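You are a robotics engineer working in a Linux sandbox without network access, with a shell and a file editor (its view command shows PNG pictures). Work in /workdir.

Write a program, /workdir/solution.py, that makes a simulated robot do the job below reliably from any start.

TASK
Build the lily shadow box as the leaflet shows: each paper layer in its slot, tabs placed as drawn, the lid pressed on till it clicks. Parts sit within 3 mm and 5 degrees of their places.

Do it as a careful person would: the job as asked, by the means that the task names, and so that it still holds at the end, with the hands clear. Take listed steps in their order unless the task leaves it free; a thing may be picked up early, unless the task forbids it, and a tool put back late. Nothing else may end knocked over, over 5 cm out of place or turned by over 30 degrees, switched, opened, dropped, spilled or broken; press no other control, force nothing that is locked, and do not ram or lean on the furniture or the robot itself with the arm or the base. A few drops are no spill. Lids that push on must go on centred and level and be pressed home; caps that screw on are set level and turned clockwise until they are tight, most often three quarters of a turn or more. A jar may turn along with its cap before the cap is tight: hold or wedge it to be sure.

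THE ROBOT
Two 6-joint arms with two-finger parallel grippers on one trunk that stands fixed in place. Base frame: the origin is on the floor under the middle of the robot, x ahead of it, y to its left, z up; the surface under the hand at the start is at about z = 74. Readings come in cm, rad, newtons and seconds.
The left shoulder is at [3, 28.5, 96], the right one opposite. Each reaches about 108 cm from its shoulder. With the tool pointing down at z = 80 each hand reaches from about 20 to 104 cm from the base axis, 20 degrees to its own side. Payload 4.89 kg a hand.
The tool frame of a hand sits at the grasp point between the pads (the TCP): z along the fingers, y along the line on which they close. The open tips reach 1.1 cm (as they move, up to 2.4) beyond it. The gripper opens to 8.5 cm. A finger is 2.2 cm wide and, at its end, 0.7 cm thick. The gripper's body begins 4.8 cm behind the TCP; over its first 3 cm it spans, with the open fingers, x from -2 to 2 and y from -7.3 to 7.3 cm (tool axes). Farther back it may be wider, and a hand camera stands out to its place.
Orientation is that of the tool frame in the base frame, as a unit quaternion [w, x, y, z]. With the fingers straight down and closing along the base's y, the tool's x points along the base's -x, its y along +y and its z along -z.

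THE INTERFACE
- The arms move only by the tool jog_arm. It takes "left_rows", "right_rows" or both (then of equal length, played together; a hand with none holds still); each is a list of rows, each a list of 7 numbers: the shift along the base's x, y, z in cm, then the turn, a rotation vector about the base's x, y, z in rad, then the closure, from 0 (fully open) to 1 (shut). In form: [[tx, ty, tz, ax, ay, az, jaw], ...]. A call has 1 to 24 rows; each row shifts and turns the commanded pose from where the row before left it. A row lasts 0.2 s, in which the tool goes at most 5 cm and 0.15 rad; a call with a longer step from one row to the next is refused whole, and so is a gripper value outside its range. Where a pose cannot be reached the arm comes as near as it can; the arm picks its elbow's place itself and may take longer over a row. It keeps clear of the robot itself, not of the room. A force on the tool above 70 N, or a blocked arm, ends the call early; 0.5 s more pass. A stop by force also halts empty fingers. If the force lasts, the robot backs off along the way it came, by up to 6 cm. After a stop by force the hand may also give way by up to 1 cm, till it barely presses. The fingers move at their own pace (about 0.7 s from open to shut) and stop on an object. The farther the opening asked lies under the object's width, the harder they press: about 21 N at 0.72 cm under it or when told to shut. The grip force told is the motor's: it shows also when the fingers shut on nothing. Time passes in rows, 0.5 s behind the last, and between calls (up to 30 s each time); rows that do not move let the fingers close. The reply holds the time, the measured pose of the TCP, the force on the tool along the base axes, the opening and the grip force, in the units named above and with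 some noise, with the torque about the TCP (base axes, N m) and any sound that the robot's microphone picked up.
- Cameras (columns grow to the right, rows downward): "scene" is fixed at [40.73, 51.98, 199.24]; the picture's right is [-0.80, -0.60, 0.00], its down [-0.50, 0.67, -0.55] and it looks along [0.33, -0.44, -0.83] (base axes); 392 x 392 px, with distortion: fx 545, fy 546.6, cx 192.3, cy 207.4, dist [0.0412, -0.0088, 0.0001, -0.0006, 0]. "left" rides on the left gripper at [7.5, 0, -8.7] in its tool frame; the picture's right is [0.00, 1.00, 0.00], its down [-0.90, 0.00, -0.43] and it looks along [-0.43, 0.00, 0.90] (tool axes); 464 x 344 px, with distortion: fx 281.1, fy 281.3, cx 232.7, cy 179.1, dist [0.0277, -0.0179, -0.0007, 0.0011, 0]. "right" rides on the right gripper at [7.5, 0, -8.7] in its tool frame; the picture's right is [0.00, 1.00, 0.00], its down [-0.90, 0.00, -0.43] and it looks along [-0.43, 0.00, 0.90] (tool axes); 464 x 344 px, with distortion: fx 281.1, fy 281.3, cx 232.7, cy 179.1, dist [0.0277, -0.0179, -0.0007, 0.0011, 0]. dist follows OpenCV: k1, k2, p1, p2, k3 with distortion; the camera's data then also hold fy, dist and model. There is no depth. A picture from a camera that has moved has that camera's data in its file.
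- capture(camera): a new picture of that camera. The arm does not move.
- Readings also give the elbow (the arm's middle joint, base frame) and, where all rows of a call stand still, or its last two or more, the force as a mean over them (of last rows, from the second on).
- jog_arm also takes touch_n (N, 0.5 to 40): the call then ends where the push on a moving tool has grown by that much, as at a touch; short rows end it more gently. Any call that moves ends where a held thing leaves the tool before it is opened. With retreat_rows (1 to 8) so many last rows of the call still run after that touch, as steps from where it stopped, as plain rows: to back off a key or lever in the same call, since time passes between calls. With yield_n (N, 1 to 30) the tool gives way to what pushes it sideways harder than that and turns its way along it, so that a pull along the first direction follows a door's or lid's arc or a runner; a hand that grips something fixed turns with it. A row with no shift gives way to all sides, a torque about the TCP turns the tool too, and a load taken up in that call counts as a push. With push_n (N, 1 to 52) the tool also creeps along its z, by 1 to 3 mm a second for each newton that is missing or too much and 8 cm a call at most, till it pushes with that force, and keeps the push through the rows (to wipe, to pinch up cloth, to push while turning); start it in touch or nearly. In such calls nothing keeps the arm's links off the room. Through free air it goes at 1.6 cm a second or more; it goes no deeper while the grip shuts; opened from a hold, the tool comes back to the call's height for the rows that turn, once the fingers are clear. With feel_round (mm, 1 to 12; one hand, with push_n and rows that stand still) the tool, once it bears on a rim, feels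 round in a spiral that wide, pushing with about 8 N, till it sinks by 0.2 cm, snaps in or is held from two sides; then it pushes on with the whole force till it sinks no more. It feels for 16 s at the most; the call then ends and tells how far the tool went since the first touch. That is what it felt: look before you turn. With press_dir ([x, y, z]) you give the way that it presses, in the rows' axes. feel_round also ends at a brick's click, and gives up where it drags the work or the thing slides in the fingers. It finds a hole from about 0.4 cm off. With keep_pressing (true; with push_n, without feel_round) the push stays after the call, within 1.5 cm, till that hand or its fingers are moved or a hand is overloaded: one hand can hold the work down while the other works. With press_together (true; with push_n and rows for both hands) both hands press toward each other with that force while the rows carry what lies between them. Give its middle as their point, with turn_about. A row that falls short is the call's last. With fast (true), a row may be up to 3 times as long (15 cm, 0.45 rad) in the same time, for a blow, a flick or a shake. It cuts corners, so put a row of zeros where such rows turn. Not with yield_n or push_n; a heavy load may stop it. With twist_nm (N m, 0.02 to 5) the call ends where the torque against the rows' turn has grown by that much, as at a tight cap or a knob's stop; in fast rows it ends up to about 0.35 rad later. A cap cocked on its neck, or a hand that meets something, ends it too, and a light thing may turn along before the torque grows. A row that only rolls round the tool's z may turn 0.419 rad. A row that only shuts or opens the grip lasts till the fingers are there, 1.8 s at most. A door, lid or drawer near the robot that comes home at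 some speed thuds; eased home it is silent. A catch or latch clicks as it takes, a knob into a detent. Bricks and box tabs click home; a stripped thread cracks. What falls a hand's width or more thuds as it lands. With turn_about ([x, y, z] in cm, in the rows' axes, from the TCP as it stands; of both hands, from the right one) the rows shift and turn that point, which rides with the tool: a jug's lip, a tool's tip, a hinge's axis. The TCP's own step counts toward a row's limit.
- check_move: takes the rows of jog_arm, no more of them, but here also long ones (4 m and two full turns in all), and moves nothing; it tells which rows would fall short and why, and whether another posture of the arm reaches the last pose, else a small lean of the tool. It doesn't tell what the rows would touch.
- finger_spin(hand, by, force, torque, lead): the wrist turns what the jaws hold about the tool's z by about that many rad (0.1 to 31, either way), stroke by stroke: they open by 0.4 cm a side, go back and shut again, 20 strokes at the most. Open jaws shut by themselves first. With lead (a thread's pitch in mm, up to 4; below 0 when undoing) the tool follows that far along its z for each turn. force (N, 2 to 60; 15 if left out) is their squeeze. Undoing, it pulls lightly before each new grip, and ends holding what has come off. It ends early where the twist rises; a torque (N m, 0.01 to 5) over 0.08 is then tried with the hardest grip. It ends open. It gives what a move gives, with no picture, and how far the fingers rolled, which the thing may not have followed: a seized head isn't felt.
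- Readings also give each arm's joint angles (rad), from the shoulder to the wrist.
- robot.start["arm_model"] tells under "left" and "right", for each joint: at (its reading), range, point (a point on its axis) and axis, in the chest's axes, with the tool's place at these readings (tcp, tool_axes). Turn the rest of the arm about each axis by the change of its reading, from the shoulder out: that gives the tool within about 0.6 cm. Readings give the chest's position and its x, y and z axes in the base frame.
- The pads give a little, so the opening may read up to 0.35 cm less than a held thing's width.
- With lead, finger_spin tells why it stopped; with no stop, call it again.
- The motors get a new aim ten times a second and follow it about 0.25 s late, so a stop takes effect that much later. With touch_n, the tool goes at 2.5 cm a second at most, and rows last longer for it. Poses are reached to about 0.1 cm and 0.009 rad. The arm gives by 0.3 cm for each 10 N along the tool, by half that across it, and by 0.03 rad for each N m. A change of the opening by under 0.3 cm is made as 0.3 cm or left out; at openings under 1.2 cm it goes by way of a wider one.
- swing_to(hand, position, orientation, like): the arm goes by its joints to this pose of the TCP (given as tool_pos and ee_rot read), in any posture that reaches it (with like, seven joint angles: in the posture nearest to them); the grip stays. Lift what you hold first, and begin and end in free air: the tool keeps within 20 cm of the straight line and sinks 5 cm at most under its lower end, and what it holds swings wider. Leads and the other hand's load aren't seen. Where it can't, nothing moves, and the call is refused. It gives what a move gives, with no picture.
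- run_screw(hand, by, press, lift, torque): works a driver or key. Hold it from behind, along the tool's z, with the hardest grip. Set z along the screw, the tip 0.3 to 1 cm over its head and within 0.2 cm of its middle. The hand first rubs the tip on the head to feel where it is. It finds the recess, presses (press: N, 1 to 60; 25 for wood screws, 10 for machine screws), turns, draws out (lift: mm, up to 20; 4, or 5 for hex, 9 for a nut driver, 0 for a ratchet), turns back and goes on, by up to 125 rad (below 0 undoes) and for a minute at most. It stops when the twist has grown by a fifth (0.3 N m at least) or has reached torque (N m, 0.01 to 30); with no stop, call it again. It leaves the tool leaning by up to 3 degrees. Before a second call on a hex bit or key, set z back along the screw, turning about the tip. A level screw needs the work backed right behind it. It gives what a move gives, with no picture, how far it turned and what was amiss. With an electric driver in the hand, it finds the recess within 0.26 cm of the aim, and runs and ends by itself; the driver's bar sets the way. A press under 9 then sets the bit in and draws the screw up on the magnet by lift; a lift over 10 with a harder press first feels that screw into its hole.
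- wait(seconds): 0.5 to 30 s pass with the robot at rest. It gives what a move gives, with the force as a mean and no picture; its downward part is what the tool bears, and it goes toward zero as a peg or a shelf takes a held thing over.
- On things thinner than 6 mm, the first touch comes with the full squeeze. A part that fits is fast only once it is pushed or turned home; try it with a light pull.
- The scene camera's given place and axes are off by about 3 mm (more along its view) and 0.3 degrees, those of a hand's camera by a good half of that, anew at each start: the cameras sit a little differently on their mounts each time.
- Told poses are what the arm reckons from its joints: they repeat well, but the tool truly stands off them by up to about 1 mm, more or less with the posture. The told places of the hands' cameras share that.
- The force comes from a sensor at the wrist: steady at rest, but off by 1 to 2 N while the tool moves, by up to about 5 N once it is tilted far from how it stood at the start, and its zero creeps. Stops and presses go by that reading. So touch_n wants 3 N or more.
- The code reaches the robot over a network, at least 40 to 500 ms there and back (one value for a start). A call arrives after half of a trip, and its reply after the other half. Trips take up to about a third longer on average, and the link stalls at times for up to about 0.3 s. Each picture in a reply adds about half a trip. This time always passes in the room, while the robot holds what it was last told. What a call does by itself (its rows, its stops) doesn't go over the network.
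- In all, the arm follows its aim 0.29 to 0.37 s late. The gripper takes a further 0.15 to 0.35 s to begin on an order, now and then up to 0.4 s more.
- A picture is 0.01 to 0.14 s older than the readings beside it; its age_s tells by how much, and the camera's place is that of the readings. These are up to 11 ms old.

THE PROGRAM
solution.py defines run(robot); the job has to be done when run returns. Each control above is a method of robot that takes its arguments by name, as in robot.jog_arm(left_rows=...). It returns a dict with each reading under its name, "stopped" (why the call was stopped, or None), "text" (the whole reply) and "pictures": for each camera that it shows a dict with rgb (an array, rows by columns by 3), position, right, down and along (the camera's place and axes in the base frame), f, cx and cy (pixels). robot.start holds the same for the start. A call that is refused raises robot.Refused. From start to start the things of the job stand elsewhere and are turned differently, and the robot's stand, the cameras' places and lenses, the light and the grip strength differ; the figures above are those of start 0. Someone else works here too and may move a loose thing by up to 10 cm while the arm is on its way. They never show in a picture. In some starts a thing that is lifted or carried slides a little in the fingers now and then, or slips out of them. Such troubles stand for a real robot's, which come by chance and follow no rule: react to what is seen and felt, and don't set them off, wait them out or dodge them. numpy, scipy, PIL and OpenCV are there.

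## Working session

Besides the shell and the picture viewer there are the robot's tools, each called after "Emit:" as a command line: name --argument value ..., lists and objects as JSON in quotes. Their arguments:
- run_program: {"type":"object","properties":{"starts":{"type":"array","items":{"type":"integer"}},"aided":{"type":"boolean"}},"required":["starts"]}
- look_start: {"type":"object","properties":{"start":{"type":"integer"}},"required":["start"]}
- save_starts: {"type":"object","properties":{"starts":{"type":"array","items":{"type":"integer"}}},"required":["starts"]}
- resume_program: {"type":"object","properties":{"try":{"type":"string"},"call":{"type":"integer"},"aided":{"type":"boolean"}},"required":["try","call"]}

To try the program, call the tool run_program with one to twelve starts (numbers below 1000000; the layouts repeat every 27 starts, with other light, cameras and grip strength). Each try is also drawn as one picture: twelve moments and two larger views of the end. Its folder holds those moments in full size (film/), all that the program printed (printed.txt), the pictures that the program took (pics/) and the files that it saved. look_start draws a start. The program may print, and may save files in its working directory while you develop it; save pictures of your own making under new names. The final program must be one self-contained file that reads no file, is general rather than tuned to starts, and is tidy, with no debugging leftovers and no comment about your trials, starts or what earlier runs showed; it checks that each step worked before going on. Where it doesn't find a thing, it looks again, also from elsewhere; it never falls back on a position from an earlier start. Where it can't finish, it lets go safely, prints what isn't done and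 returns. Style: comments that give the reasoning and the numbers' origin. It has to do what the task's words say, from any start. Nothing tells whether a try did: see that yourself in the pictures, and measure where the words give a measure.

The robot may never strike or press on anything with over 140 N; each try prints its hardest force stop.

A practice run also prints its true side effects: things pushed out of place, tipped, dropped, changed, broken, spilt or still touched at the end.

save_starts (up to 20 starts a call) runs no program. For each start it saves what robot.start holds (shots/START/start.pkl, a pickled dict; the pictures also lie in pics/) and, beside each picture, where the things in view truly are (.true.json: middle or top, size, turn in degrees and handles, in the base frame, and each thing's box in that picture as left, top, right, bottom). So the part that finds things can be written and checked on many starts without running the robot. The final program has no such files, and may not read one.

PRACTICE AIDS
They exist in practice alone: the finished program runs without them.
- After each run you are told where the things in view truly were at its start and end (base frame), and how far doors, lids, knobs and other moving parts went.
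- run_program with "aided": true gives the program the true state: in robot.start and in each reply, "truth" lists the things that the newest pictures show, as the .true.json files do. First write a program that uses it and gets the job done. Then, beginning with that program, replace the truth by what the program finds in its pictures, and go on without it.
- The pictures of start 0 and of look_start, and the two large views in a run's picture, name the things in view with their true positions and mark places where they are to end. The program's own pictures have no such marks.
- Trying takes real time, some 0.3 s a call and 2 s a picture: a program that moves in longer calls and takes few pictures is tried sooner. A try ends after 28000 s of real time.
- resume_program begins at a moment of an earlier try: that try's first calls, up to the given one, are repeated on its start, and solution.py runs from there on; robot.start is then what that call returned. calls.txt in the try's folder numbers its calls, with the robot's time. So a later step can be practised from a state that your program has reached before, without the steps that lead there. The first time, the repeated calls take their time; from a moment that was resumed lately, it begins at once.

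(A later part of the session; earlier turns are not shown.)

```bash
cd /workdir; ls; wc -l src/*.py dev/hook.py; cat dev/hook.py; cat dev/mk.sh
```

```text
dev
old
pics
runs
shots
solution.py
src
start0
view
   74 src/10_geometry.py
  210 src/20_shapes.py
  377 src/30_vision.py
  201 src/40_arm.py
  212 src/45_grips.py
  124 src/50_plan.py
  631 src/60_job.py
   61 dev/hook.py
 1890 total
# ---- development hooks (not part of the final program) ----
import pickle,sys,traceback,os
np.set_printoptions(precision=2, suppress=True, linewidth=200)
SPY=None
LOG=open("log.txt","w") if os.getcwd()!="/workdir" else None
def log(*a): print("%3d"%SPY.n,*a,flush=True,file=LOG)
class Spy:
    def __init__(s,r): s.r=r; s.start=r.start; s.Refused=r.Refused; s.shots=[]; s.last=r.start; s.truth=r.start.get('truth'); s.n=0; s.known={}; s.states=[]
    def __getattr__(s,k):
        f=getattr(s.r,k)
        def g(**a):
            r=f(**a); s.n+=1
            if k=='capture':
                s.truth=r.get('truth')
                fr=sys._getframe(2); tag=fr.f_code.co_name+'<'+fr.f_back.f_code.co_name
                s.shots.append(dict(r['pictures'][a['camera']],cam=a['camera'],tag=tag,call=s.n,truth=r.get('truth'),read={k:v for k,v in s.last.items() if k not in('pictures','text','arm_model','truth')}))
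                for t in s.truth or []:
                    n=t['name']
                    if 'rack' in n: n='rack '+('left' if t['centre'][1]>-3 else 'right')
                    o=s.known.get(n)
                    if o and (np.linalg.norm(np.subtract(o['centre'],t['centre']))>1 or abs(o['tilt']-t['tilt'])>5) and not(n.endswith('layer') and t['tilt']<4) and t['centre'][2]<89.5: log('      TRUTH',n,o['centre'],'->',t['centre'],t['yaw'],t['tilt'])
                    s.known[n]=t
            elif k!='check_move':
                s.last=r
                if r['stopped'] and 'as much as was asked' not in r['stopped']: log('   [stopped: %s]'%r['stopped'][:110])
                for l in r['text'].split('\n'):
                    if not l.startswith('stopped') and any(w in l for w in ('out of reach','sound','heard','clear of','click','thud','short')): log('   [%s]'%l[:200])
            return r
        return g
    def save(s): pickle.dump(s.shots,open('shots.pkl','wb')); pickle.dump(s.states,open('states.pkl','wb'))
def trueT(t):
    c=np.array(t['centre']); T=pose(c,np.radians(t['yaw'])*Z)
    if 'layer' in t['name']: return T@pose((0,0,6.8))@UPRIGHT
    return T@pose((0,0,-t['size'][2]/2))
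def _nm(self,b): return 'shadow box' if b is self.box else 'shadow box lid' if b is self.lid else 'rack '+b.hand
def _err(self,b):
    t=SPY.known.get(_nm(self,b))
    if not t: return ''
    d=place_of(b.T)-place_of(trueT(t)); d[2]=np.degrees(wrap(2*d[2])/2); return 'err %s'%d
def _off(self,p,T):
    t=SPY.known.get('shadow box lid' if p is self.lid else p.name.split()[0]+' paper layer')
    if not t: return ''
    tilt=np.degrees(np.arccos(np.clip(T[2,2 if p is self.lid else 1],-1,1)))
    return 'ERR %s tilt %.0f/%.0f'%(apply(T,p.shape.middle)-t['centre'],tilt,t['tilt'])
Job.nm=_nm; Job.err=_err; Job.off=_off
def _state(job):
    return dict(call=SPY.n,shots=len(SPY.shots),box=job.box.T,lid=job.lid.T,table=job.table,built=list(job.built),closed=job.closed,layer=job.layer and (job.layer.name,job.layer.T),
                racks=[(r.T,dict(r.layers),r.pulled.copy()) for r in job.racks],cams={n:(a.camera.mount.T,a.camera.table_tint,a.closure) for n,a in job.arms.items()})
def _keep(name):
    f=getattr(Job,name)
    def g(self,*a,**k):
        SPY.states.append((name,_state(self))); return f(self,*a,**k)
    setattr(Job,name,g)
for _n in ('find_fallen','pick_up','build_in','close_lid'): _keep(_n)
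_run=run
def run(robot):
    global SPY
    SPY=Spy(robot)
    try: _run(SPY)
    except Exception: traceback.print_exc(file=sys.stdout)
    finally: SPY.save()
cd /workdir; cat src/[1-9]*.py dev/hook.py > solution.py; python3 -c "exec(open('solution.py').read())"
```

```bash
cd /workdir; cat src/10_geometry.py src/20_shapes.py
```

```text
import functools
import itertools
from collections import namedtuple

import cv2
import numpy as np
from scipy.ndimage import gaussian_filter
from scipy.optimize import linear_sum_assignment
from scipy.spatial.transform import Rotation

# ----------------------------------------------------------------------------------------------
# Poses are 4x4 matrices in cm; angles are in rad.
# ----------------------------------------------------------------------------------------------
X, Y, Z = np.eye(3)


def unit(v):
    return np.asarray(v, float) / np.linalg.norm(v)


def pose(position=(0, 0, 0), turn=(0, 0, 0)):
    """Pose from a position and a rotation vector."""
    T = np.eye(4)
    T[:3, :3] = Rotation.from_rotvec(turn).as_matrix()
    T[:3, 3] = position
    return T


def frame(position, x, z):
    """Pose with the given z axis and its x axis as near as possible to the given one."""
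    z = unit(z)
    x = unit(x - z * np.dot(x, z))
    T = np.eye(4)
    T[:3] = np.column_stack([x, np.cross(z, x), z, position])
    return T


def shifted(T, by):
    """The pose moved along the base axes."""
    return pose(by) @ T


def inverse(T):
    return np.linalg.inv(T)


def apply(T, points):
    return np.asarray(points, float) @ T[:3, :3].T + T[:3, 3]


def step(A, B):
    """Shift and rotation vector, in base axes, that lead from pose A to pose B."""
    return B[:3, 3] - A[:3, 3], Rotation.from_matrix(B[:3, :3] @ A[:3, :3].T).as_rotvec()


def gap(A, B):
    """Distance and angle between two poses."""
    shift, turn = step(A, B)
    return np.linalg.norm(shift), np.linalg.norm(turn)


def yaw_of(T):
    return np.arctan2(T[1, 0], T[0, 0])


def wrap(angle):
    return (angle + np.pi) % (2 * np.pi) - np.pi


def all_of(*axes):
    """All combinations of the axes' values, one a row."""
    return np.stack(np.meshgrid(*axes, indexing="ij"), -1).reshape(-1, len(axes)).astype(float)


# ----------------------------------------------------------------------------------------------
# The kit. Sizes (cm) are measured from close pictures of the parts.
# Box, lid and rack: origin under the middle, z up, x along the layers, front (window) toward -y.
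# Layer: origin over the middle at the height of the tab's top, x to the right, y up, z to the front.
# ----------------------------------------------------------------------------------------------
TABLE_Z = 74.0
WORK_DEPTH = 95.0       # the leaflet stands farther away than this
BOX_HALF, BOX_INNER, BOX_HEIGHT, BOX_FLOOR = (7.51, 4.41), (6.71, 3.8), 12.8, 1.0
BAND_HALF, BAND_Z = (7.85, 4.75), (11.4, 12.0)      # the wooden band on which the lid comes to rest
WINDOW_HALF, WINDOW_BOTTOM = 5.9, 1.8
SLOT_PITCH = 0.9
LID_HALF, LID_HEIGHT, LID_WALL, HANDLE_HALF, HANDLE_TOP = (7.85, 4.75), 3.4, 0.3, (3.0, 0.7), 5.8
RACK_HALF, RACK_PLATE, RAIL_HALF, RAIL_TOP = (7.8, 11.85), 0.5, (7.5, 0.74), 2.2
RACK_PITCH, RACK_FLOOR, RAIL_WALL = 6.0, 0.8, 0.4
LAYER_HALF, LAYER_HEIGHT, LAYER_THICK, BAR, TAB_HALF, TAB_HEIGHT = 6.6, 13.6, 0.4, 0.9, 1.2, 1.8

# Steps 2 to 9 of the leaflet: from the back wall to the window, each with the place of its tab
# as seen through the window.
TABS = {"cream": 4.2, "blue": 1.4, "teal": -1.4, "pink": -4.2,
        "red": 4.2, "yellow": 1.4, "green": -1.4, "black": -4.2}
# Rectangles (x from, x to, y from, y to), mirrored in x, that cover the thin picture in each frame.
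PICTURES = {"cream": [(0, 5.7, -12.7, -2.7)],
            "blue": [(0, 5.7, -12.7, -7.0)],
            "teal": [(1.8, 5.7, -12.2, -6.0), (1.8, 3.4, -6.0, -3.8)],
            "pink": [(0, 1.6, -7.5, -2.7), (0, 4.7, -10.5, -7.5)],
            "red": [(0, 4.7, -8.3, -5.0), (0, 1.6, -12.7, -8.3)],
            "yellow": [(0, 2.3, -10.0, -5.5), (0, 0.2, -12.7, -10.0)],
            "green": [(1.4, 5.4, -12.7, -8.8)],
            "black": [(2.8, 5.7, -5.4, -2.7), (2.8, 5.7, -12.7, -10.0)]}
UPRIGHT = frame((0, 0, 0), X, -Y)       # a layer that stands in box or rack, facing the front

# Colours relative to the table's, which takes out light and white balance:
# log(red / green), log(blue / green), green.
COLOURS = {"table": (0.0, 0.0, 0.9), "white": (-0.13, 0.15, 1.45), "wood": (0.06, -0.22, 1.15),
           "cream": (-0.11, 0.0, 1.5), "black": (-0.1, 0.2, 0.33), "yellow": (0.0, -0.8, 1.35),
           "pink": (0.15, 0.29, 1.2), "red": (1.0, 0.5, 0.4), "blue": (-0.45, 0.48, 0.85),
           "teal": (-0.9, 0.07, 0.75), "green": (-0.55, -0.6, 0.85)}


def cuboid(half, z):
    return np.array([-half[0], -half[1], z[0]]), np.array([half[0], half[1], z[1]])


def outline(half, spacing):
    """Points along a rectangle round the origin."""
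    xs, ys = (np.linspace(-h, h, int(2 * h / spacing) + 2) for h in half)
    return [(x, y) for x in xs for y in (ys[0], ys[-1])] + [(x, y) for x in (xs[0], xs[-1]) for y in ys[1:-1]]


def grid(half, spacing):
    """Points that fill a rectangle round the origin."""
    return list(itertools.product(*(np.linspace(-h, h, int(2 * h / spacing) + 2) for h in half)))


def walls(half, thick, z):
    """Four cuboids, inside a rectangle round the origin."""
    return [np.sort([[*corner, z[0]], [*(corner - 2 * t * half - n * thick), z[1]]], axis=0)
            for n, t in ((X[:2], Y[:2]), (-X[:2], Y[:2]), (Y[:2], X[:2]), (-Y[:2], X[:2]))
            for corner in [(n + t) * half]]


def skin(solids, spacing):
    """Points on the faces of cuboids."""
    points = []
    for low, high in solids:
        block = np.stack(np.meshgrid(*(np.linspace(a, b, int((b - a) / spacing) + 2) for a, b in zip(low, high))), -1)
        points.append(block[((block == low) | (block == high)).any(axis=-1)])
    return np.concatenate(points)


class Shape:
    """What is known of a part: the cuboids that it is made of (pieces), fewer that do for hiding
    things (solids), edges to fit, and colour marks (point, colour, weight) for the coarse search."""

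    def __init__(self):
        self.pieces, self.solids, self.marks = [], [], []
        self.edges = np.zeros((0, 4, 3))        # point, direction, normal of face 1 and of face 2
        self.cues, self.creases = np.array([], str), np.array([], bool)

    def points(self):
        return skin(self.pieces, 0.5)

    def middle(self):
        return (self.points.min(axis=0) + self.points.max(axis=0)) / 2

    def add_edge(self, a, b, face1, face2, cue, crease=False):
        """The cue names the image feature that is higher on face 1 than beyond the edge. A crease
        shows whenever face 1 does; other edges are used only where they are the part's outline."""
        a, b = np.array(a, float), np.array(b, float)
        length = np.linalg.norm(b - a)
        spots = np.linspace(0.3, length - 0.3, max(int(length / 0.4), 1))
        rows = [(a + unit(b - a) * s, unit(b - a), face1, face2) for s in spots]
        self.edges = np.concatenate([self.edges, rows])
        self.cues = np.append(self.cues, [cue] * len(rows))
        self.creases = np.append(self.creases, [crease] * len(rows))

    def add_solid(self, low, high, cue=None, skip=()):
        """A cuboid and, with a cue, its edges except those of the faces whose normals are in skip."""
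        self.solids.append((np.array(low, float), np.array(high, float)))
        if cue is None:
            return
        for i, j, k in ((0, 1, 2), (0, 2, 1), (1, 2, 0)):
            for si, sj in itertools.product((-1, 1), repeat=2):
                faces = si * np.eye(3)[i], sj * np.eye(3)[j]
                if high[k] - low[k] < 1 or any(f @ s > 0 for f in faces for s in skip):
                    continue
                a = np.where(faces[0] + faces[1] > 0, high, low)
                self.add_edge(a, a + np.eye(3)[k] * (high[k] - low[k]), *faces, cue)

    def add_marks(self, points, z, colour, weight):
        self.marks += [(np.array([x, y, z]), colour, weight / len(points)) for x, y in points]


def sides(half, z):
    """Ends and outward normal of the four sides of a level rectangle."""
    for n, t in ((X, Y), (-X, Y), (Y, X), (-Y, X)):
        middle, along = n * [*half, 0] + z * Z, t * [*half, 0]
        yield middle - along, middle + along, n


def box_shape():
    s = Shape()
    (x, y), (xi, yi), top = BOX_HALF, BOX_INNER, BOX_HEIGHT
    sides_of_box = walls(BOX_HALF, np.subtract(BOX_HALF, BOX_INNER), (0, top))
    s.pieces = sides_of_box + walls(BAND_HALF, 0.3, BAND_Z)
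    s.solids = sides_of_box + [cuboid(BAND_HALF, BAND_Z)]
    for a, b, n in sides(BOX_HALF, top):
        s.add_edge(a, b, Z, n, "light")
    for a, b, n in sides(BOX_INNER, top):
        s.add_edge(a, b, Z, -n, "light", crease=True)
    for a, b, n in sides(BOX_HALF, BAND_Z[1]):
        s.add_edge(a, b, n, -Z, "cold", crease=True)
    for a, b, n in sides(BOX_HALF, 0):
        s.add_edge(a, b, n, -Z, "light", crease=True)
    for sx, sy in itertools.product((-1, 1), repeat=2):
        s.add_edge((sx * x, sy * y, 0.5), (sx * x, sy * y, BAND_Z[0] - 0.5), sx * X, sy * Y, "light")
    # A bright ring at the rim's height, darker on both sides of it, over walls that hide the table.
    s.add_marks(outline(((x + xi) / 2, (y + yi) / 2), 1.0), top, "light", 2.0)
    s.add_marks(outline((x + 0.7, y + 0.7), 1.0), top, "light", -1.0)
    s.add_marks(outline((xi - 0.6, yi - 0.6), 1.0), top, "light", -1.0)
    s.add_marks(outline(BOX_INNER, 3.0), 6.0, "table", -0.3)
    return s


def lid_shape():
    s = Shape()
    s.add_solid(*cuboid(LID_HALF, (0, LID_HEIGHT)), "light")
    s.add_solid(*cuboid(HANDLE_HALF, (LID_HEIGHT, HANDLE_TOP)))
    s.pieces = walls(LID_HALF, LID_WALL, (0, LID_HEIGHT)) + [cuboid(LID_HALF, (LID_HEIGHT - 0.4, LID_HEIGHT)), s.solids[1]]
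    s.add_marks(outline(np.subtract(LID_HALF, 0.7), 1.0), LID_HEIGHT, "white", 1.0)
    s.add_marks(outline(np.add(LID_HALF, 0.7), 1.0), LID_HEIGHT, "white", -0.8)
    s.add_marks(grid(np.subtract(HANDLE_HALF, 0.4), 0.6), HANDLE_TOP, "wood", 0.6)
    return s


def layer_shape(name):
    s = Shape()
    half, tab = LAYER_THICK / 2, TABS[name]
    s.add_solid((-LAYER_HALF, -LAYER_HEIGHT, -half), (LAYER_HALF, -TAB_HEIGHT, half), name)
    s.add_solid((tab - TAB_HALF, -TAB_HEIGHT, -half), (tab + TAB_HALF, 0, half), name, skip=[-Y])
    middle, reach = (LAYER_HEIGHT + TAB_HEIGHT) / 2, (LAYER_HEIGHT - TAB_HEIGHT) / 2
    s.pieces = [bar - middle * Y for bar in walls((LAYER_HALF, reach), BAR, (-half, half))] + [s.solids[1]]
    s.pieces += [np.sort([[sign * x0, y0, -0.05], [sign * x1, y1, 0.05]], axis=0)
                 for x0, x1, y0, y1 in PICTURES[name] for sign in (1, -1)]
    for inset, weight in ((BAR / 2, 1.0), (-0.5, -1.0)):    # on the frame, and beside it
        ring = outline((LAYER_HALF - inset, reach - inset), 1.0)
        s.add_marks([(x, y - middle) for x, y in ring], 0, name, weight)
    for side, weight in ((1, 0.2), (-1, -0.2)):             # the tab tells front from back
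        s.add_marks([(side * tab + x, y - TAB_HEIGHT / 2) for x, y in grid((0.8, 0.5), 0.8)], 0, name, weight)
    return s


LAYERS = {name: layer_shape(name) for name in TABS}


def in_rack(place):
    """Pose of a layer in the rack's frame; places count from the front."""
    return pose((0, (place - 1.5) * RACK_PITCH, RACK_FLOOR + LAYER_HEIGHT)) @ UPRIGHT


def in_box(name):
    """Pose of a layer that is home, in the box's frame."""
    slot = list(TABS).index(name)
    return pose((0, (3.5 - slot) * SLOT_PITCH, BOX_FLOOR + LAYER_HEIGHT)) @ UPRIGHT


def rack_shape(filled):
    """A rack with layers in these places."""
    s = Shape()
    s.add_solid(*cuboid(RACK_HALF, (0, RACK_PLATE)))
    s.pieces = s.solids[:1]
    for a, b, n in sides(RACK_HALF, RACK_PLATE):
        s.add_edge(a, b, Z, n, "warm", crease=True)
    for place in range(4):
        along = in_rack(place)[1, 3] * Y
        s.add_solid(*np.add(cuboid(RAIL_HALF, (RACK_PLATE, RAIL_TOP)), along))
        s.pieces += [wall + along for wall in walls(RAIL_HALF, RAIL_WALL, (RACK_PLATE, RAIL_TOP))]
    s.add_marks(outline(np.subtract(RACK_HALF, 0.7), 1.5), RACK_PLATE, "wood", 1.0)
    s.add_marks(outline(np.add(RACK_HALF, 0.8), 1.5), RACK_PLATE, "wood", -1.0)
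    for place in filled:
        y, top = in_rack(place)[1, 3], RACK_FLOOR + LAYER_HEIGHT - TAB_HEIGHT
        bar = np.linspace(-6, 6, 9)
        s.add_marks([(x, y) for x in bar], top - 0.4, "paper", 0.4)
        s.add_marks([(x, y + dy) for x in bar for dy in (-1.5, 1.5)], top + 0.6, "paper", -0.2)
        s.add_marks([(x, y) for x in (-6.15, 6.15)], top - 4, "paper", 0.15)
    return s
```

```bash
cd /workdir; cat src/30_vision.py
```

```text
# ----------------------------------------------------------------------------------------------
# Seeing: a coarse search by colour, then a fit of the parts' edges in one or more pictures.
# ----------------------------------------------------------------------------------------------
# How far things may be off a guess, along and about x, y and z:
ON_TABLE = (0.6, 0.6, 0.05, 0, 0, 0.05)             # a thing that stands on the table,
ANYHOW = (0.6, 0.6, 0.6, 0.1, 0.1, 0.1)             # one that has fallen,
NEARLY = (0.2, 0.2, 0.2, 0.015, 0.015, 0.015)       # one that was fitted before,
IN_RACK = (0.25, 0.05, 0.4, 0.03, 0.02, 0)          # a layer that leans in its rail,
IN_HAND = (0.5, 0.08, 0.3, 0.01, 0.08, 0.01)        # a thing between the pads (tool axes),
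MOUNT = (0.2, 0.2, 0.4, 0.004, 0.004, 0.004)        # a camera on its mount,
SWAY = (0.07, 0.07, 0.07, 0.0007, 0.0007, 0.0007)   # and the arm under it, in one picture.
FOUND = 0.55        # a part that is where the fit puts it has a support of 0.7 or more


class Guess:
    """A pose to be fitted, with how far it may be off (0: not at all) along and about the axes
    of a pivot, which is the pose itself unless another is given."""

    def __init__(self, T, spread=(0,) * 6, pivot=None):
        self.place(T, spread, pivot)

    def place(self, T, spread=(0,) * 6, pivot=None):
        self.prior = T if pivot is None else pivot
        self.offset, self.spread, self.change = inverse(self.prior) @ T, np.array(spread, float), np.zeros(6)

    @property
    def pivot(self):
        return self.prior @ pose(self.change[:3], self.change[3:])

    @property
    def T(self):
        return self.pivot @ self.offset


class Body(Guess):
    """A part at a guessed pose. After a fit, support is the share of its edges in view that were
    found where the pose puts them, and seen is the length of those in pixels."""

    def __init__(self, shape, T, spread=(0,) * 6, pivot=None):
        super().__init__(T, spread, pivot)
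        self.shape, self.support, self.seen = shape, 0.0, 0.0

    @property
    def points(self):
        return apply(self.T, self.shape.points)

    @property
    def middle(self):
        return apply(self.T, self.shape.middle)


class Camera:
    """How a camera sits off its told place, and the colour in which it last showed the table."""

    def __init__(self):
        self.mount, self.table_tint = Guess(np.eye(4)), None


def gripper_solids(width):
    """Hull of a gripper in its tool frame: the two pads, finger links, body, wrist, camera."""
    tip, solids = tip_reach(width), []
    for half, thick, back in ((1.1, 0.7, 0), (1.5, 2.0, 1.8), (1.3, 4.0, 4.3)):
        for sign in (1, -1):
            corners = [-half, sign * width / 2, tip - 7.5], [half, sign * (width / 2 + thick), tip - back]
            solids.append(np.sort(corners, axis=0))
    return np.array(solids + [cuboid((2.0, 3.1 + width / 2), (-7.8, -4.8)), cuboid((4.0, 4.0), (-30, -9.5)),
                              ((2.0, -3.0, -12.0), (10.0, 3.0, -7.5))])


def tip_reach(width):
    """How far the finger tips stand beyond the TCP: 2.4 cm shut, 1.1 cm open, on an arc between."""
    return 2.4 - 1.3 * (width / 8.5) ** 2.5


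def hidden(points, eye, T, solids):
    """Which of the points are hidden from the eye by cuboids given in the frame T."""
    back = inverse(T)
    points = apply(back, points)
    rays = apply(back, eye) - points + 1e-9
    out = np.zeros(len(points), bool)
    for low, high in solids:
        a, b = (low - points) / rays, (high - points) / rays
        enter, leave = np.minimum(a, b).max(axis=1), np.maximum(a, b).min(axis=1)
        out |= (enter < leave) & (leave > 0) & (enter < 1)
    return out


def sample(image, uv):
    uv = np.asarray(uv, np.float32)
    return cv2.remap(image, uv[..., 0], uv[..., 1], cv2.INTER_CUBIC, borderMode=cv2.BORDER_REPLICATE)


class View:
    """A picture, its camera, and the grippers ([(tool pose, opening)]) that may be in the way."""

    def __init__(self, picture, camera, grippers):
        self.told = frame(picture["position"], np.array(picture["right"]), picture["along"])
        self.mount = camera.mount
        self.sway = Guess(np.eye(4), SWAY)
        self.focal = np.array([picture["f"], picture.get("fy", picture["f"])])
        self.centre = np.array([picture["cx"], picture["cy"]])
        self.distortion = picture.get("dist", np.zeros(5))
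        self.blockers = [(T, gripper_solids(width)[:-1] + [[-0.2], [0.2]]) for T, width in grippers]
        rgb = np.asarray(picture["rgb"], np.float32) + 2
        self.size = np.array(rgb.shape[1::-1])
        red, blue, green = camera.table_tint = self.table_tint(rgb, camera.table_tint)
        self.image = rgb / np.exp(5 * green + np.array([red, 0, blue], np.float32)).astype(np.float32)
        self.features = {}

    @property
    def T(self):
        return self.told @ self.mount.T @ self.sway.T

    def project(self, points):
        """Pixels of base-frame points, and which of them lie in the picture."""
        p = apply(inverse(self.T), points)
        depth = np.maximum(p[..., 2], 0.1)
        x, y = np.clip(p[..., 0] / depth, -1.5, 1.5), np.clip(p[..., 1] / depth, -1.5, 1.5)
        k1, k2, p1, p2, k3 = self.distortion
        r2 = x * x + y * y
        radial = 1 + r2 * (k1 + r2 * (k2 + r2 * k3))
        uv = self.centre + self.focal * np.stack([x * radial + 2 * p1 * x * y + p2 * (r2 + 2 * x * x),
                                                  y * radial + p1 * (r2 + 2 * y * y) + 2 * p2 * x * y], -1)
        return uv, (p[..., 2] > 2) & ((uv > 2) & (uv < self.size - 3)).all(axis=-1)

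    def sees(self, points, bodies=()):
        """Which points lie in the picture and behind neither a gripper nor one of the bodies."""
        ok = self.project(points)[1]
        for T, solids in self.blockers + [(b.T, b.shape.solids) for b in bodies]:
            ok[ok] = ~hidden(points[ok], self.T[:3, 3], T, solids)
        return ok

    def table_tint(self, rgb, last):
        """The commonest colour where the table top is in the picture, as log(red / green),
        log(blue / green) and a fifth of log(green). A camera keeps its colour cast, so after its
        first picture, which shows mostly bare table, only colours near the last one count."""
        points = all_of(np.arange(64, 100, 0.7), np.arange(-55, 55, 0.7), [TABLE_Z])
        uv, inside = self.project(points)
        uv = np.round(uv[inside]).astype(int)
        pixels = cv2.GaussianBlur(rgb, (0, 0), 1)
        logs = np.log(pixels[uv[:, 1], uv[:, 0]] if len(uv) > 200 else pixels[::8, ::8].reshape(-1, 3))
        tints = np.column_stack([logs[:, 0] - logs[:, 1], logs[:, 2] - logs[:, 1], 0.2 * logs[:, 1]])
        if last is not None:
            tints = tints[(np.abs(tints - last) < (0.06, 0.06, 0.12)).all(axis=1)]
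            if len(tints) < 30:
                return last
        tries = tints[::len(tints) // 100 + 1]
        for _ in range(4):
            weights = np.exp(-((tints - tries[:, None]) ** 2).sum(axis=2) / (2 * 0.03 ** 2))
            tries = weights @ tints / weights.sum(axis=1, keepdims=True)
        return tries[weights.sum(axis=1).argmax()]

    def feature(self, name):
        """An image that is high where the picture is light, warm, cold, or of one of the COLOURS."""
        if not self.features:
            r, g, b = np.moveaxis(cv2.GaussianBlur(self.image, (0, 0), 0.6), -1, 0)
            warm = 3 * (r - b) / (r + b)
            self.features = {"light": np.minimum((g + b) / 2, 1.8), "warm": warm, "cold": -warm}
            tint = np.stack([np.log(r / g), np.log(b / g), np.log(g)], -1)
            odds = {}
            for colour, (rg, bg, level) in COLOURS.items():
                # Strong colours fade with blur and glare, so they get a wider range than pale ones.
                spread = 0.06 + 0.22 * np.hypot(rg + 0.07, bg - 0.07)
                off = (tint - [rg, bg, np.log(level)]) / [spread, spread, 0.35]
                odds[colour] = np.exp(-0.5 * (off ** 2).sum(axis=-1))
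            total = sum(odds.values()) + 0.02
            self.features.update({colour: (o / total).astype(np.float32) for colour, o in odds.items()})
            self.features["paper"] = sum(self.features[colour] for colour in TABS)
        return self.features[name]


def search(shape, views, base, half, angles, count=1, apart=2, cell=0.5):
    """Slide the shape's marks over the xy plane of `base` (+-half) and turn them about its z.
    Returns the best distinct places as [(score, pose)]."""
    margin = int(max(np.hypot(*p[:2]) for p, _, _ in shape.marks) / cell) + 2
    nx, ny = (int(h / cell) for h in half)
    xs, ys = (np.arange(-n - margin, n + margin + 1) * cell for n in (nx, ny))
    plane = np.stack([*np.meshgrid(xs, ys, indexing="ij"), np.zeros((len(xs), len(ys)))], -1)
    maps = {}
    for z in {p[2] for p, _, _ in shape.marks}:
        points = apply(base, plane + z * Z)
        looks = [(v, v.project(points)[0], v.sees(points.reshape(-1, 3)).reshape(plane.shape[:2])) for v in views]
        seen = sum(ok.astype(np.float32) for _, _, ok in looks)
        for colour in {c for p, c, _ in shape.marks if p[2] == z}:
            # Out of sight counts as plain table.
            plain = float(colour in ("light", "table"))
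            total = sum((sample(v.feature(colour), uv) - plain) * ok for v, uv, ok in looks)
            maps[z, colour] = total / np.maximum(seen, 1)
    scores = np.zeros((len(angles), 2 * nx + 1, 2 * ny + 1), np.float32)
    for score, angle in zip(scores, angles):
        turn = pose(turn=angle * Z)[:2, :2]
        for p, colour, weight in shape.marks:
            i, j = margin + np.round(turn @ p[:2] / cell).astype(int)
            score += weight * maps[p[2], colour][i:i + 2 * nx + 1, j:j + 2 * ny + 1]
    found, apart = [], int(apart / cell)
    for _ in range(count):
        k, i, j = np.unravel_index(scores.argmax(), scores.shape)
        found.append((float(scores[k, i, j]), base @ pose(((i - nx) * cell, (j - ny) * cell, 0), angles[k] * Z)))
        scores[:, max(i - apart, 0):i + apart + 1, max(j - apart, 0):j + apart + 1] = -9
    return found


def search_space(shape, views, middle, half, scenery, guesses, count=8, cell=0.5):
    """Poses for a part that may lie anyhow within +-half of a point. Each cell of that space is
    rated by how many of the views that see it show the part's colour there; the marks are then
    moved through the cells from many random beginnings. Returns the best poses, and the guesses,
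    as [(score, pose)]."""
    axes = [np.arange(m - h, m + h, cell) for m, h in zip(middle, half)] + [TABLE_Z + np.arange(-0.8, 29, cell)]
    cells, size = all_of(*axes), np.array([len(axis) for axis in axes])
    marks, colours, weights = map(np.array, zip(*shape.marks))
    ratings = {colour: np.zeros(len(cells), np.float32) for colour in dict.fromkeys(colours)}
    looks = [(uv.astype(np.float32).reshape(size[0], -1, 2), inside) for uv, inside in (v.project(cells) for v in views)]
    for colour, rating in ratings.items():
        shows = np.array([sample(v.feature(colour), uv).ravel() * inside for v, (uv, inside) in zip(views, looks)])
        some = (shows.sum(axis=0) > 0.25 * np.sum([inside for _, inside in looks], axis=0)) & (cells[:, 2] > TABLE_Z - 0.5)
        seen = np.array([v.sees(cells[some], scenery) for v in views])
        rating[some] = ((shows[:, some] * seen).sum(axis=0) / np.maximum(seen.sum(axis=0) + 0.5, 2.5)) ** 2
    first = np.array([list(ratings).index(colour) for colour in colours]) * len(cells)
    own = marks[weights > 0]
    centre, rng = own.mean(axis=0), np.random.default_rng(0)
    corners = np.concatenate([all_of(*np.transpose(solid)) for solid in shape.solids]) - centre

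    def rate(turns, places, blur):
        """Scores of these poses of the marks' centre, after lifting them out of the table."""
        places[:, 2] = np.maximum(places[:, 2], TABLE_Z - (turns[:, 2] @ corners.T).min(axis=1))
        spots = (marks - centre) @ turns.transpose(0, 2, 1) + places[:, None]
        index = np.clip(np.rint((spots - cells[0]) / cell).astype(int), 0, size - 1)
        return blurred[blur][first + index @ (size[1] * size[2], size[2], 1)] @ weights

    def climb(turns, places, blur, stride):
        scores = rate(turns, places, blur)
        for stride in np.geomspace(stride, stride / 4, 80):
            new = (Rotation.from_rotvec(rng.normal(0, stride / 8, places.shape)).as_matrix() @ turns,
                   places + rng.normal(0, stride, places.shape))
            new_scores = rate(*new, blur)
            better = new_scores > scores
            turns[better], places[better], scores[better] = new[0][better], new[1][better], new_scores[better]
        return turns, places, scores

    def best(turns, places, scores, count, apart):
        chosen = []
        for k in np.argsort(-scores):
            if len(chosen) < count and all(np.linalg.norm(places[k] - places[j]) + 7 * np.abs(turns[k] - turns[j]).max()
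                                           > apart for j in chosen):
                chosen.append(k)
        return turns[chosen], places[chosen], scores[chosen]

    blurred = {blur: np.concatenate([gaussian_filter(r.reshape(size), blur / cell).ravel() for r in ratings.values()])
               for blur in (0.6, 0.2)}
    odds = ratings[colours[0]].astype(float) ** 2 + 1e-12
    turns = Rotation.from_quat(rng.normal(size=(20000, 4))).as_matrix()
    places = cells[rng.choice(len(cells), len(turns), p=odds / odds.sum())]
    places -= np.einsum("nij,nj->ni", turns, rng.choice(own, len(turns)) - centre)
    keep = np.argsort(-rate(turns, places, 0.6))[:600]
    turns, places, _ = best(*climb(turns[keep], places[keep], 0.6, 0.9), 16, 3)
    # A part that fits one way nearly fits when turned over or by a quarter, so try all those.
    quarters = Rotation.create_group("O").as_matrix()
    turns, places = (turns[:, None] @ quarters).reshape(-1, 3, 3), places.repeat(len(quarters), axis=0)
    found = best(*climb(turns, places, 0.2, 0.35), count, 2)
    return ([(score, frame(place - R @ centre, R[:, 0], R[:, 2])) for R, place, score in zip(*found)]
            + [(rate(T[None, :3, :3], apply(T, [centre]), 0.2)[0], T) for T in guesses])


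def find_edges(view, body, others, reach):
    """Look across each visible edge sample of the body, within reach pixels, for the edge in the
    picture. Returns the samples' points, outward normals in the picture, the offsets found along
    these, their weights (0 where nothing was found) and the edge length that each stands for."""
    shape, T = body.shape, body.T
    points = apply(T, shape.edges[:, 0])
    along, face1, face2 = (shape.edges[:, k] @ T[:3, :3].T for k in (1, 2, 3))
    to_eye = view.T[:3, 3] - points
    to_eye /= np.linalg.norm(to_eye, axis=1, keepdims=True)
    shows1, shows2 = (face1 * to_eye).sum(axis=1), (face2 * to_eye).sum(axis=1)
    use = np.where(shape.creases, shows1 > 0.15, shows1 * shows2 < 0)
    use[use] = view.sees((points + 0.06 * (face1 + face2) + 0.3 * to_eye)[use], [body, *others])
    outward = np.where(shape.creases[:, None], face2, face1 + face2)[use]
    points, along, cues = points[use], along[use], shape.cues[use]
    if not len(points):
        return points, np.zeros((0, 2)), *np.zeros((3, 0))
    uv = view.project(points)[0]
    tangent = view.project(points + 0.4 * along)[0] - uv
    length = np.linalg.norm(tangent, axis=1)
    tangent /= length[:, None] + 1e-9
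    normal = tangent[:, ::-1] * [1, -1]
    normal *= np.sign(((view.project(points + 0.1 * outward)[0] - uv) * normal).sum(axis=1))[:, None]

    offsets = np.arange(-reach - 1, reach + 1.01, 0.5)
    lines = [uv[:, None] + offsets[:, None] * normal[:, None] + s * tangent[:, None] for s in (-1.2, 0, 1.2)]
    if reach > 2:       # far from the answer, only an edge of the right kind will do
        profile = np.zeros(lines[0].shape[:2])
        for cue in set(cues):
            profile[cues == cue] = np.mean([sample(view.feature(cue), line[cues == cue]) for line in lines], axis=0)
        slope = profile[:, :-2] - profile[:, 2:]
    else:               # near it, the plain colour change places the edge without bias
        profile = np.mean([sample(view.image, line) for line in lines], axis=0)
        slope = np.linalg.norm(profile[:, :-2] - profile[:, 2:], axis=-1)
    offsets = offsets[2:-2]
    before, middle, after = slope[:, :-2], slope[:, 1:-1], slope[:, 2:]
    peaks = np.where((middle >= before) & (middle > after), middle, 0) * np.exp(-(offsets / reach) ** 2 / 2)
    best = np.arange(len(points)), peaks.argmax(axis=1)
    before, middle, after = before[best], middle[best], after[best]
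    offset = offsets[best[1]] + np.clip(0.25 * (after - before) / (2 * middle - before - after + 1e-9), -0.5, 0.5)
    weight = np.clip((peaks[best] - 0.025) / 0.1, 0, 1)     # camera grain gives slopes up to about 0.025
    return points, normal, offset, weight, np.minimum(length, 5)


def fit(views, bodies, scenery=(), reaches=(8, 6, 4, 3, 2, 1.5, 1.5)):
    """Move the bodies and cameras, as far as their spreads allow, till the bodies' edges lie on
    the pictures' (robust Gauss-Newton). The scenery only hides things."""
    guesses = list({id(g): g for g in [*bodies, *(v.mount for v in views), *(v.sway for v in views)]}.values())
    column = {id(g): slice(6 * k, 6 * k + 6) for k, g in enumerate(guesses)}
    stiffness = np.concatenate([1 / np.maximum(g.spread, 1e-7) ** 2 for g in guesses])
    for reach in reaches:
        rows, offsets, weights, lengths, owners = [], [], [], [], []
        for view, (index, body) in itertools.product(views, enumerate(bodies)):
            others = [b for b in [*bodies, *scenery] if b is not body]
            points, normal, offset, weight, length = find_edges(view, body, others, reach)
            seen, own = apply(inverse(view.T), points), apply(inverse(body.pivot), points)
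            # How the edge moves along its normal in the picture as the point moves before the camera.
            pull = np.column_stack([normal, -(normal * seen[:, :2]).sum(axis=1) / seen[:, 2]])
            pull *= view.focal[0] / seen[:, 2:]
            own_pull = pull @ view.T[:3, :3].T @ body.pivot[:3, :3]
            row = np.zeros((len(points), len(stiffness)))
            row[:, column[id(body)]] = np.hstack([own_pull, np.cross(own, own_pull)])
            row[:, column[id(view.mount)]] = row[:, column[id(view.sway)]] = -np.hstack([pull, np.cross(seen, pull)])
            for table, values in zip((rows, offsets, weights, lengths, owners),
                                     (row, offset, weight, length, np.full(len(points), index))):
                table.append(values)
        rows, offsets, weights, lengths, owners = map(np.concatenate, (rows, offsets, weights, lengths, owners))
        so_far, move = np.concatenate([g.change for g in guesses]), np.zeros(len(stiffness))
        for scale in np.geomspace(reach, 0.25 * reach, 5):
            trust = weights * lengths / (1 + ((offsets - rows @ move) / scale) ** 2) ** 2
            move = np.linalg.solve((rows.T * trust) @ rows + np.diag(stiffness),
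                                   rows.T @ (trust * offsets) - stiffness * so_far)
        for g in guesses:
            g.change = g.change + move[column[id(g)]]
    hits = (np.abs(offsets - rows @ move) < 0.7) * np.minimum(2 * weights, 1) * lengths
    for index, body in enumerate(bodies):
        body.seen = hits[owners == index].sum()
        body.support = body.seen / max(lengths[owners == index].sum(), 1)


def window_in_front(views, box, scenery):
    """Above 0 if the window is on the side of the box that its pose calls the front. Across the
    window's border the colour changes by 0.3 of the table's or more, on the back wall by 0.1 at most."""
    border = [((sign * WINDOW_HALF, z), (-sign, 0)) for sign in (1, -1) for z in np.linspace(2.6, 10.2, 10)]
    border += [((x, WINDOW_BOTTOM), (0, 1)) for x in np.linspace(-5, 5, 12)]
    spots, inward = np.moveaxis(np.array(border), 1, 0)
    vote = 0.0
    for view, sign, y in itertools.product(views, (1, -1), (BOX_HALF[1] + 0.05, BOX_INNER[1] - 0.05)):
        pair = [apply(box.T, np.insert(spots + d * inward, 1, -sign * y, axis=1)) for d in (0.45, -0.4)]
        inside, outside = (sample(view.image, view.project(points)[0][None])[0] for points in pair)
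        seen = view.sees(pair[0], [box, *scenery]) & view.sees(pair[1], [box, *scenery])
        vote += sign * (np.minimum(np.linalg.norm(inside - outside, axis=1), 0.4) - 0.2)[seen].sum()
    return vote


def table_edges(views):
    """The x of the table's front edge and the y of its right and left edges: the lines along which
    the colour changes most steadily. An edge that doesn't show counts as at the end of the view."""

    def edge(across, along, axes):
        points = all_of(across, along, [TABLE_Z])[:, axes].reshape(len(across), len(along), 3)
        change, seen = np.zeros((2, len(across) - 4))
        for view in views:
            colours = sample(view.image, view.project(points)[0])
            ok = view.sees(points.reshape(-1, 3)).reshape(points.shape[:2])
            ok = ok[4:] & ok[:-4]
            change += (np.minimum(np.linalg.norm(colours[4:] - colours[:-4], axis=-1), 0.2) * ok).sum(axis=1)
            seen += ok.sum(axis=1)
        change = change / np.maximum(seen, 15)
        best = np.argmax(change > 0.9 * change.max()) if change.max() > 0.12 else np.flatnonzero(seen >= 15)[-1]
        return across[best + 2]

    # Each is looked for from the table outward.
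    front = edge(np.arange(72, 48, -0.5), np.arange(-50, 50, 1.0), [0, 1, 2])
    return front, *(edge(sign * np.arange(52, 75, 0.5), front + np.arange(2, 25, 0.5), [1, 0, 2]) for sign in (-1, 1))
```

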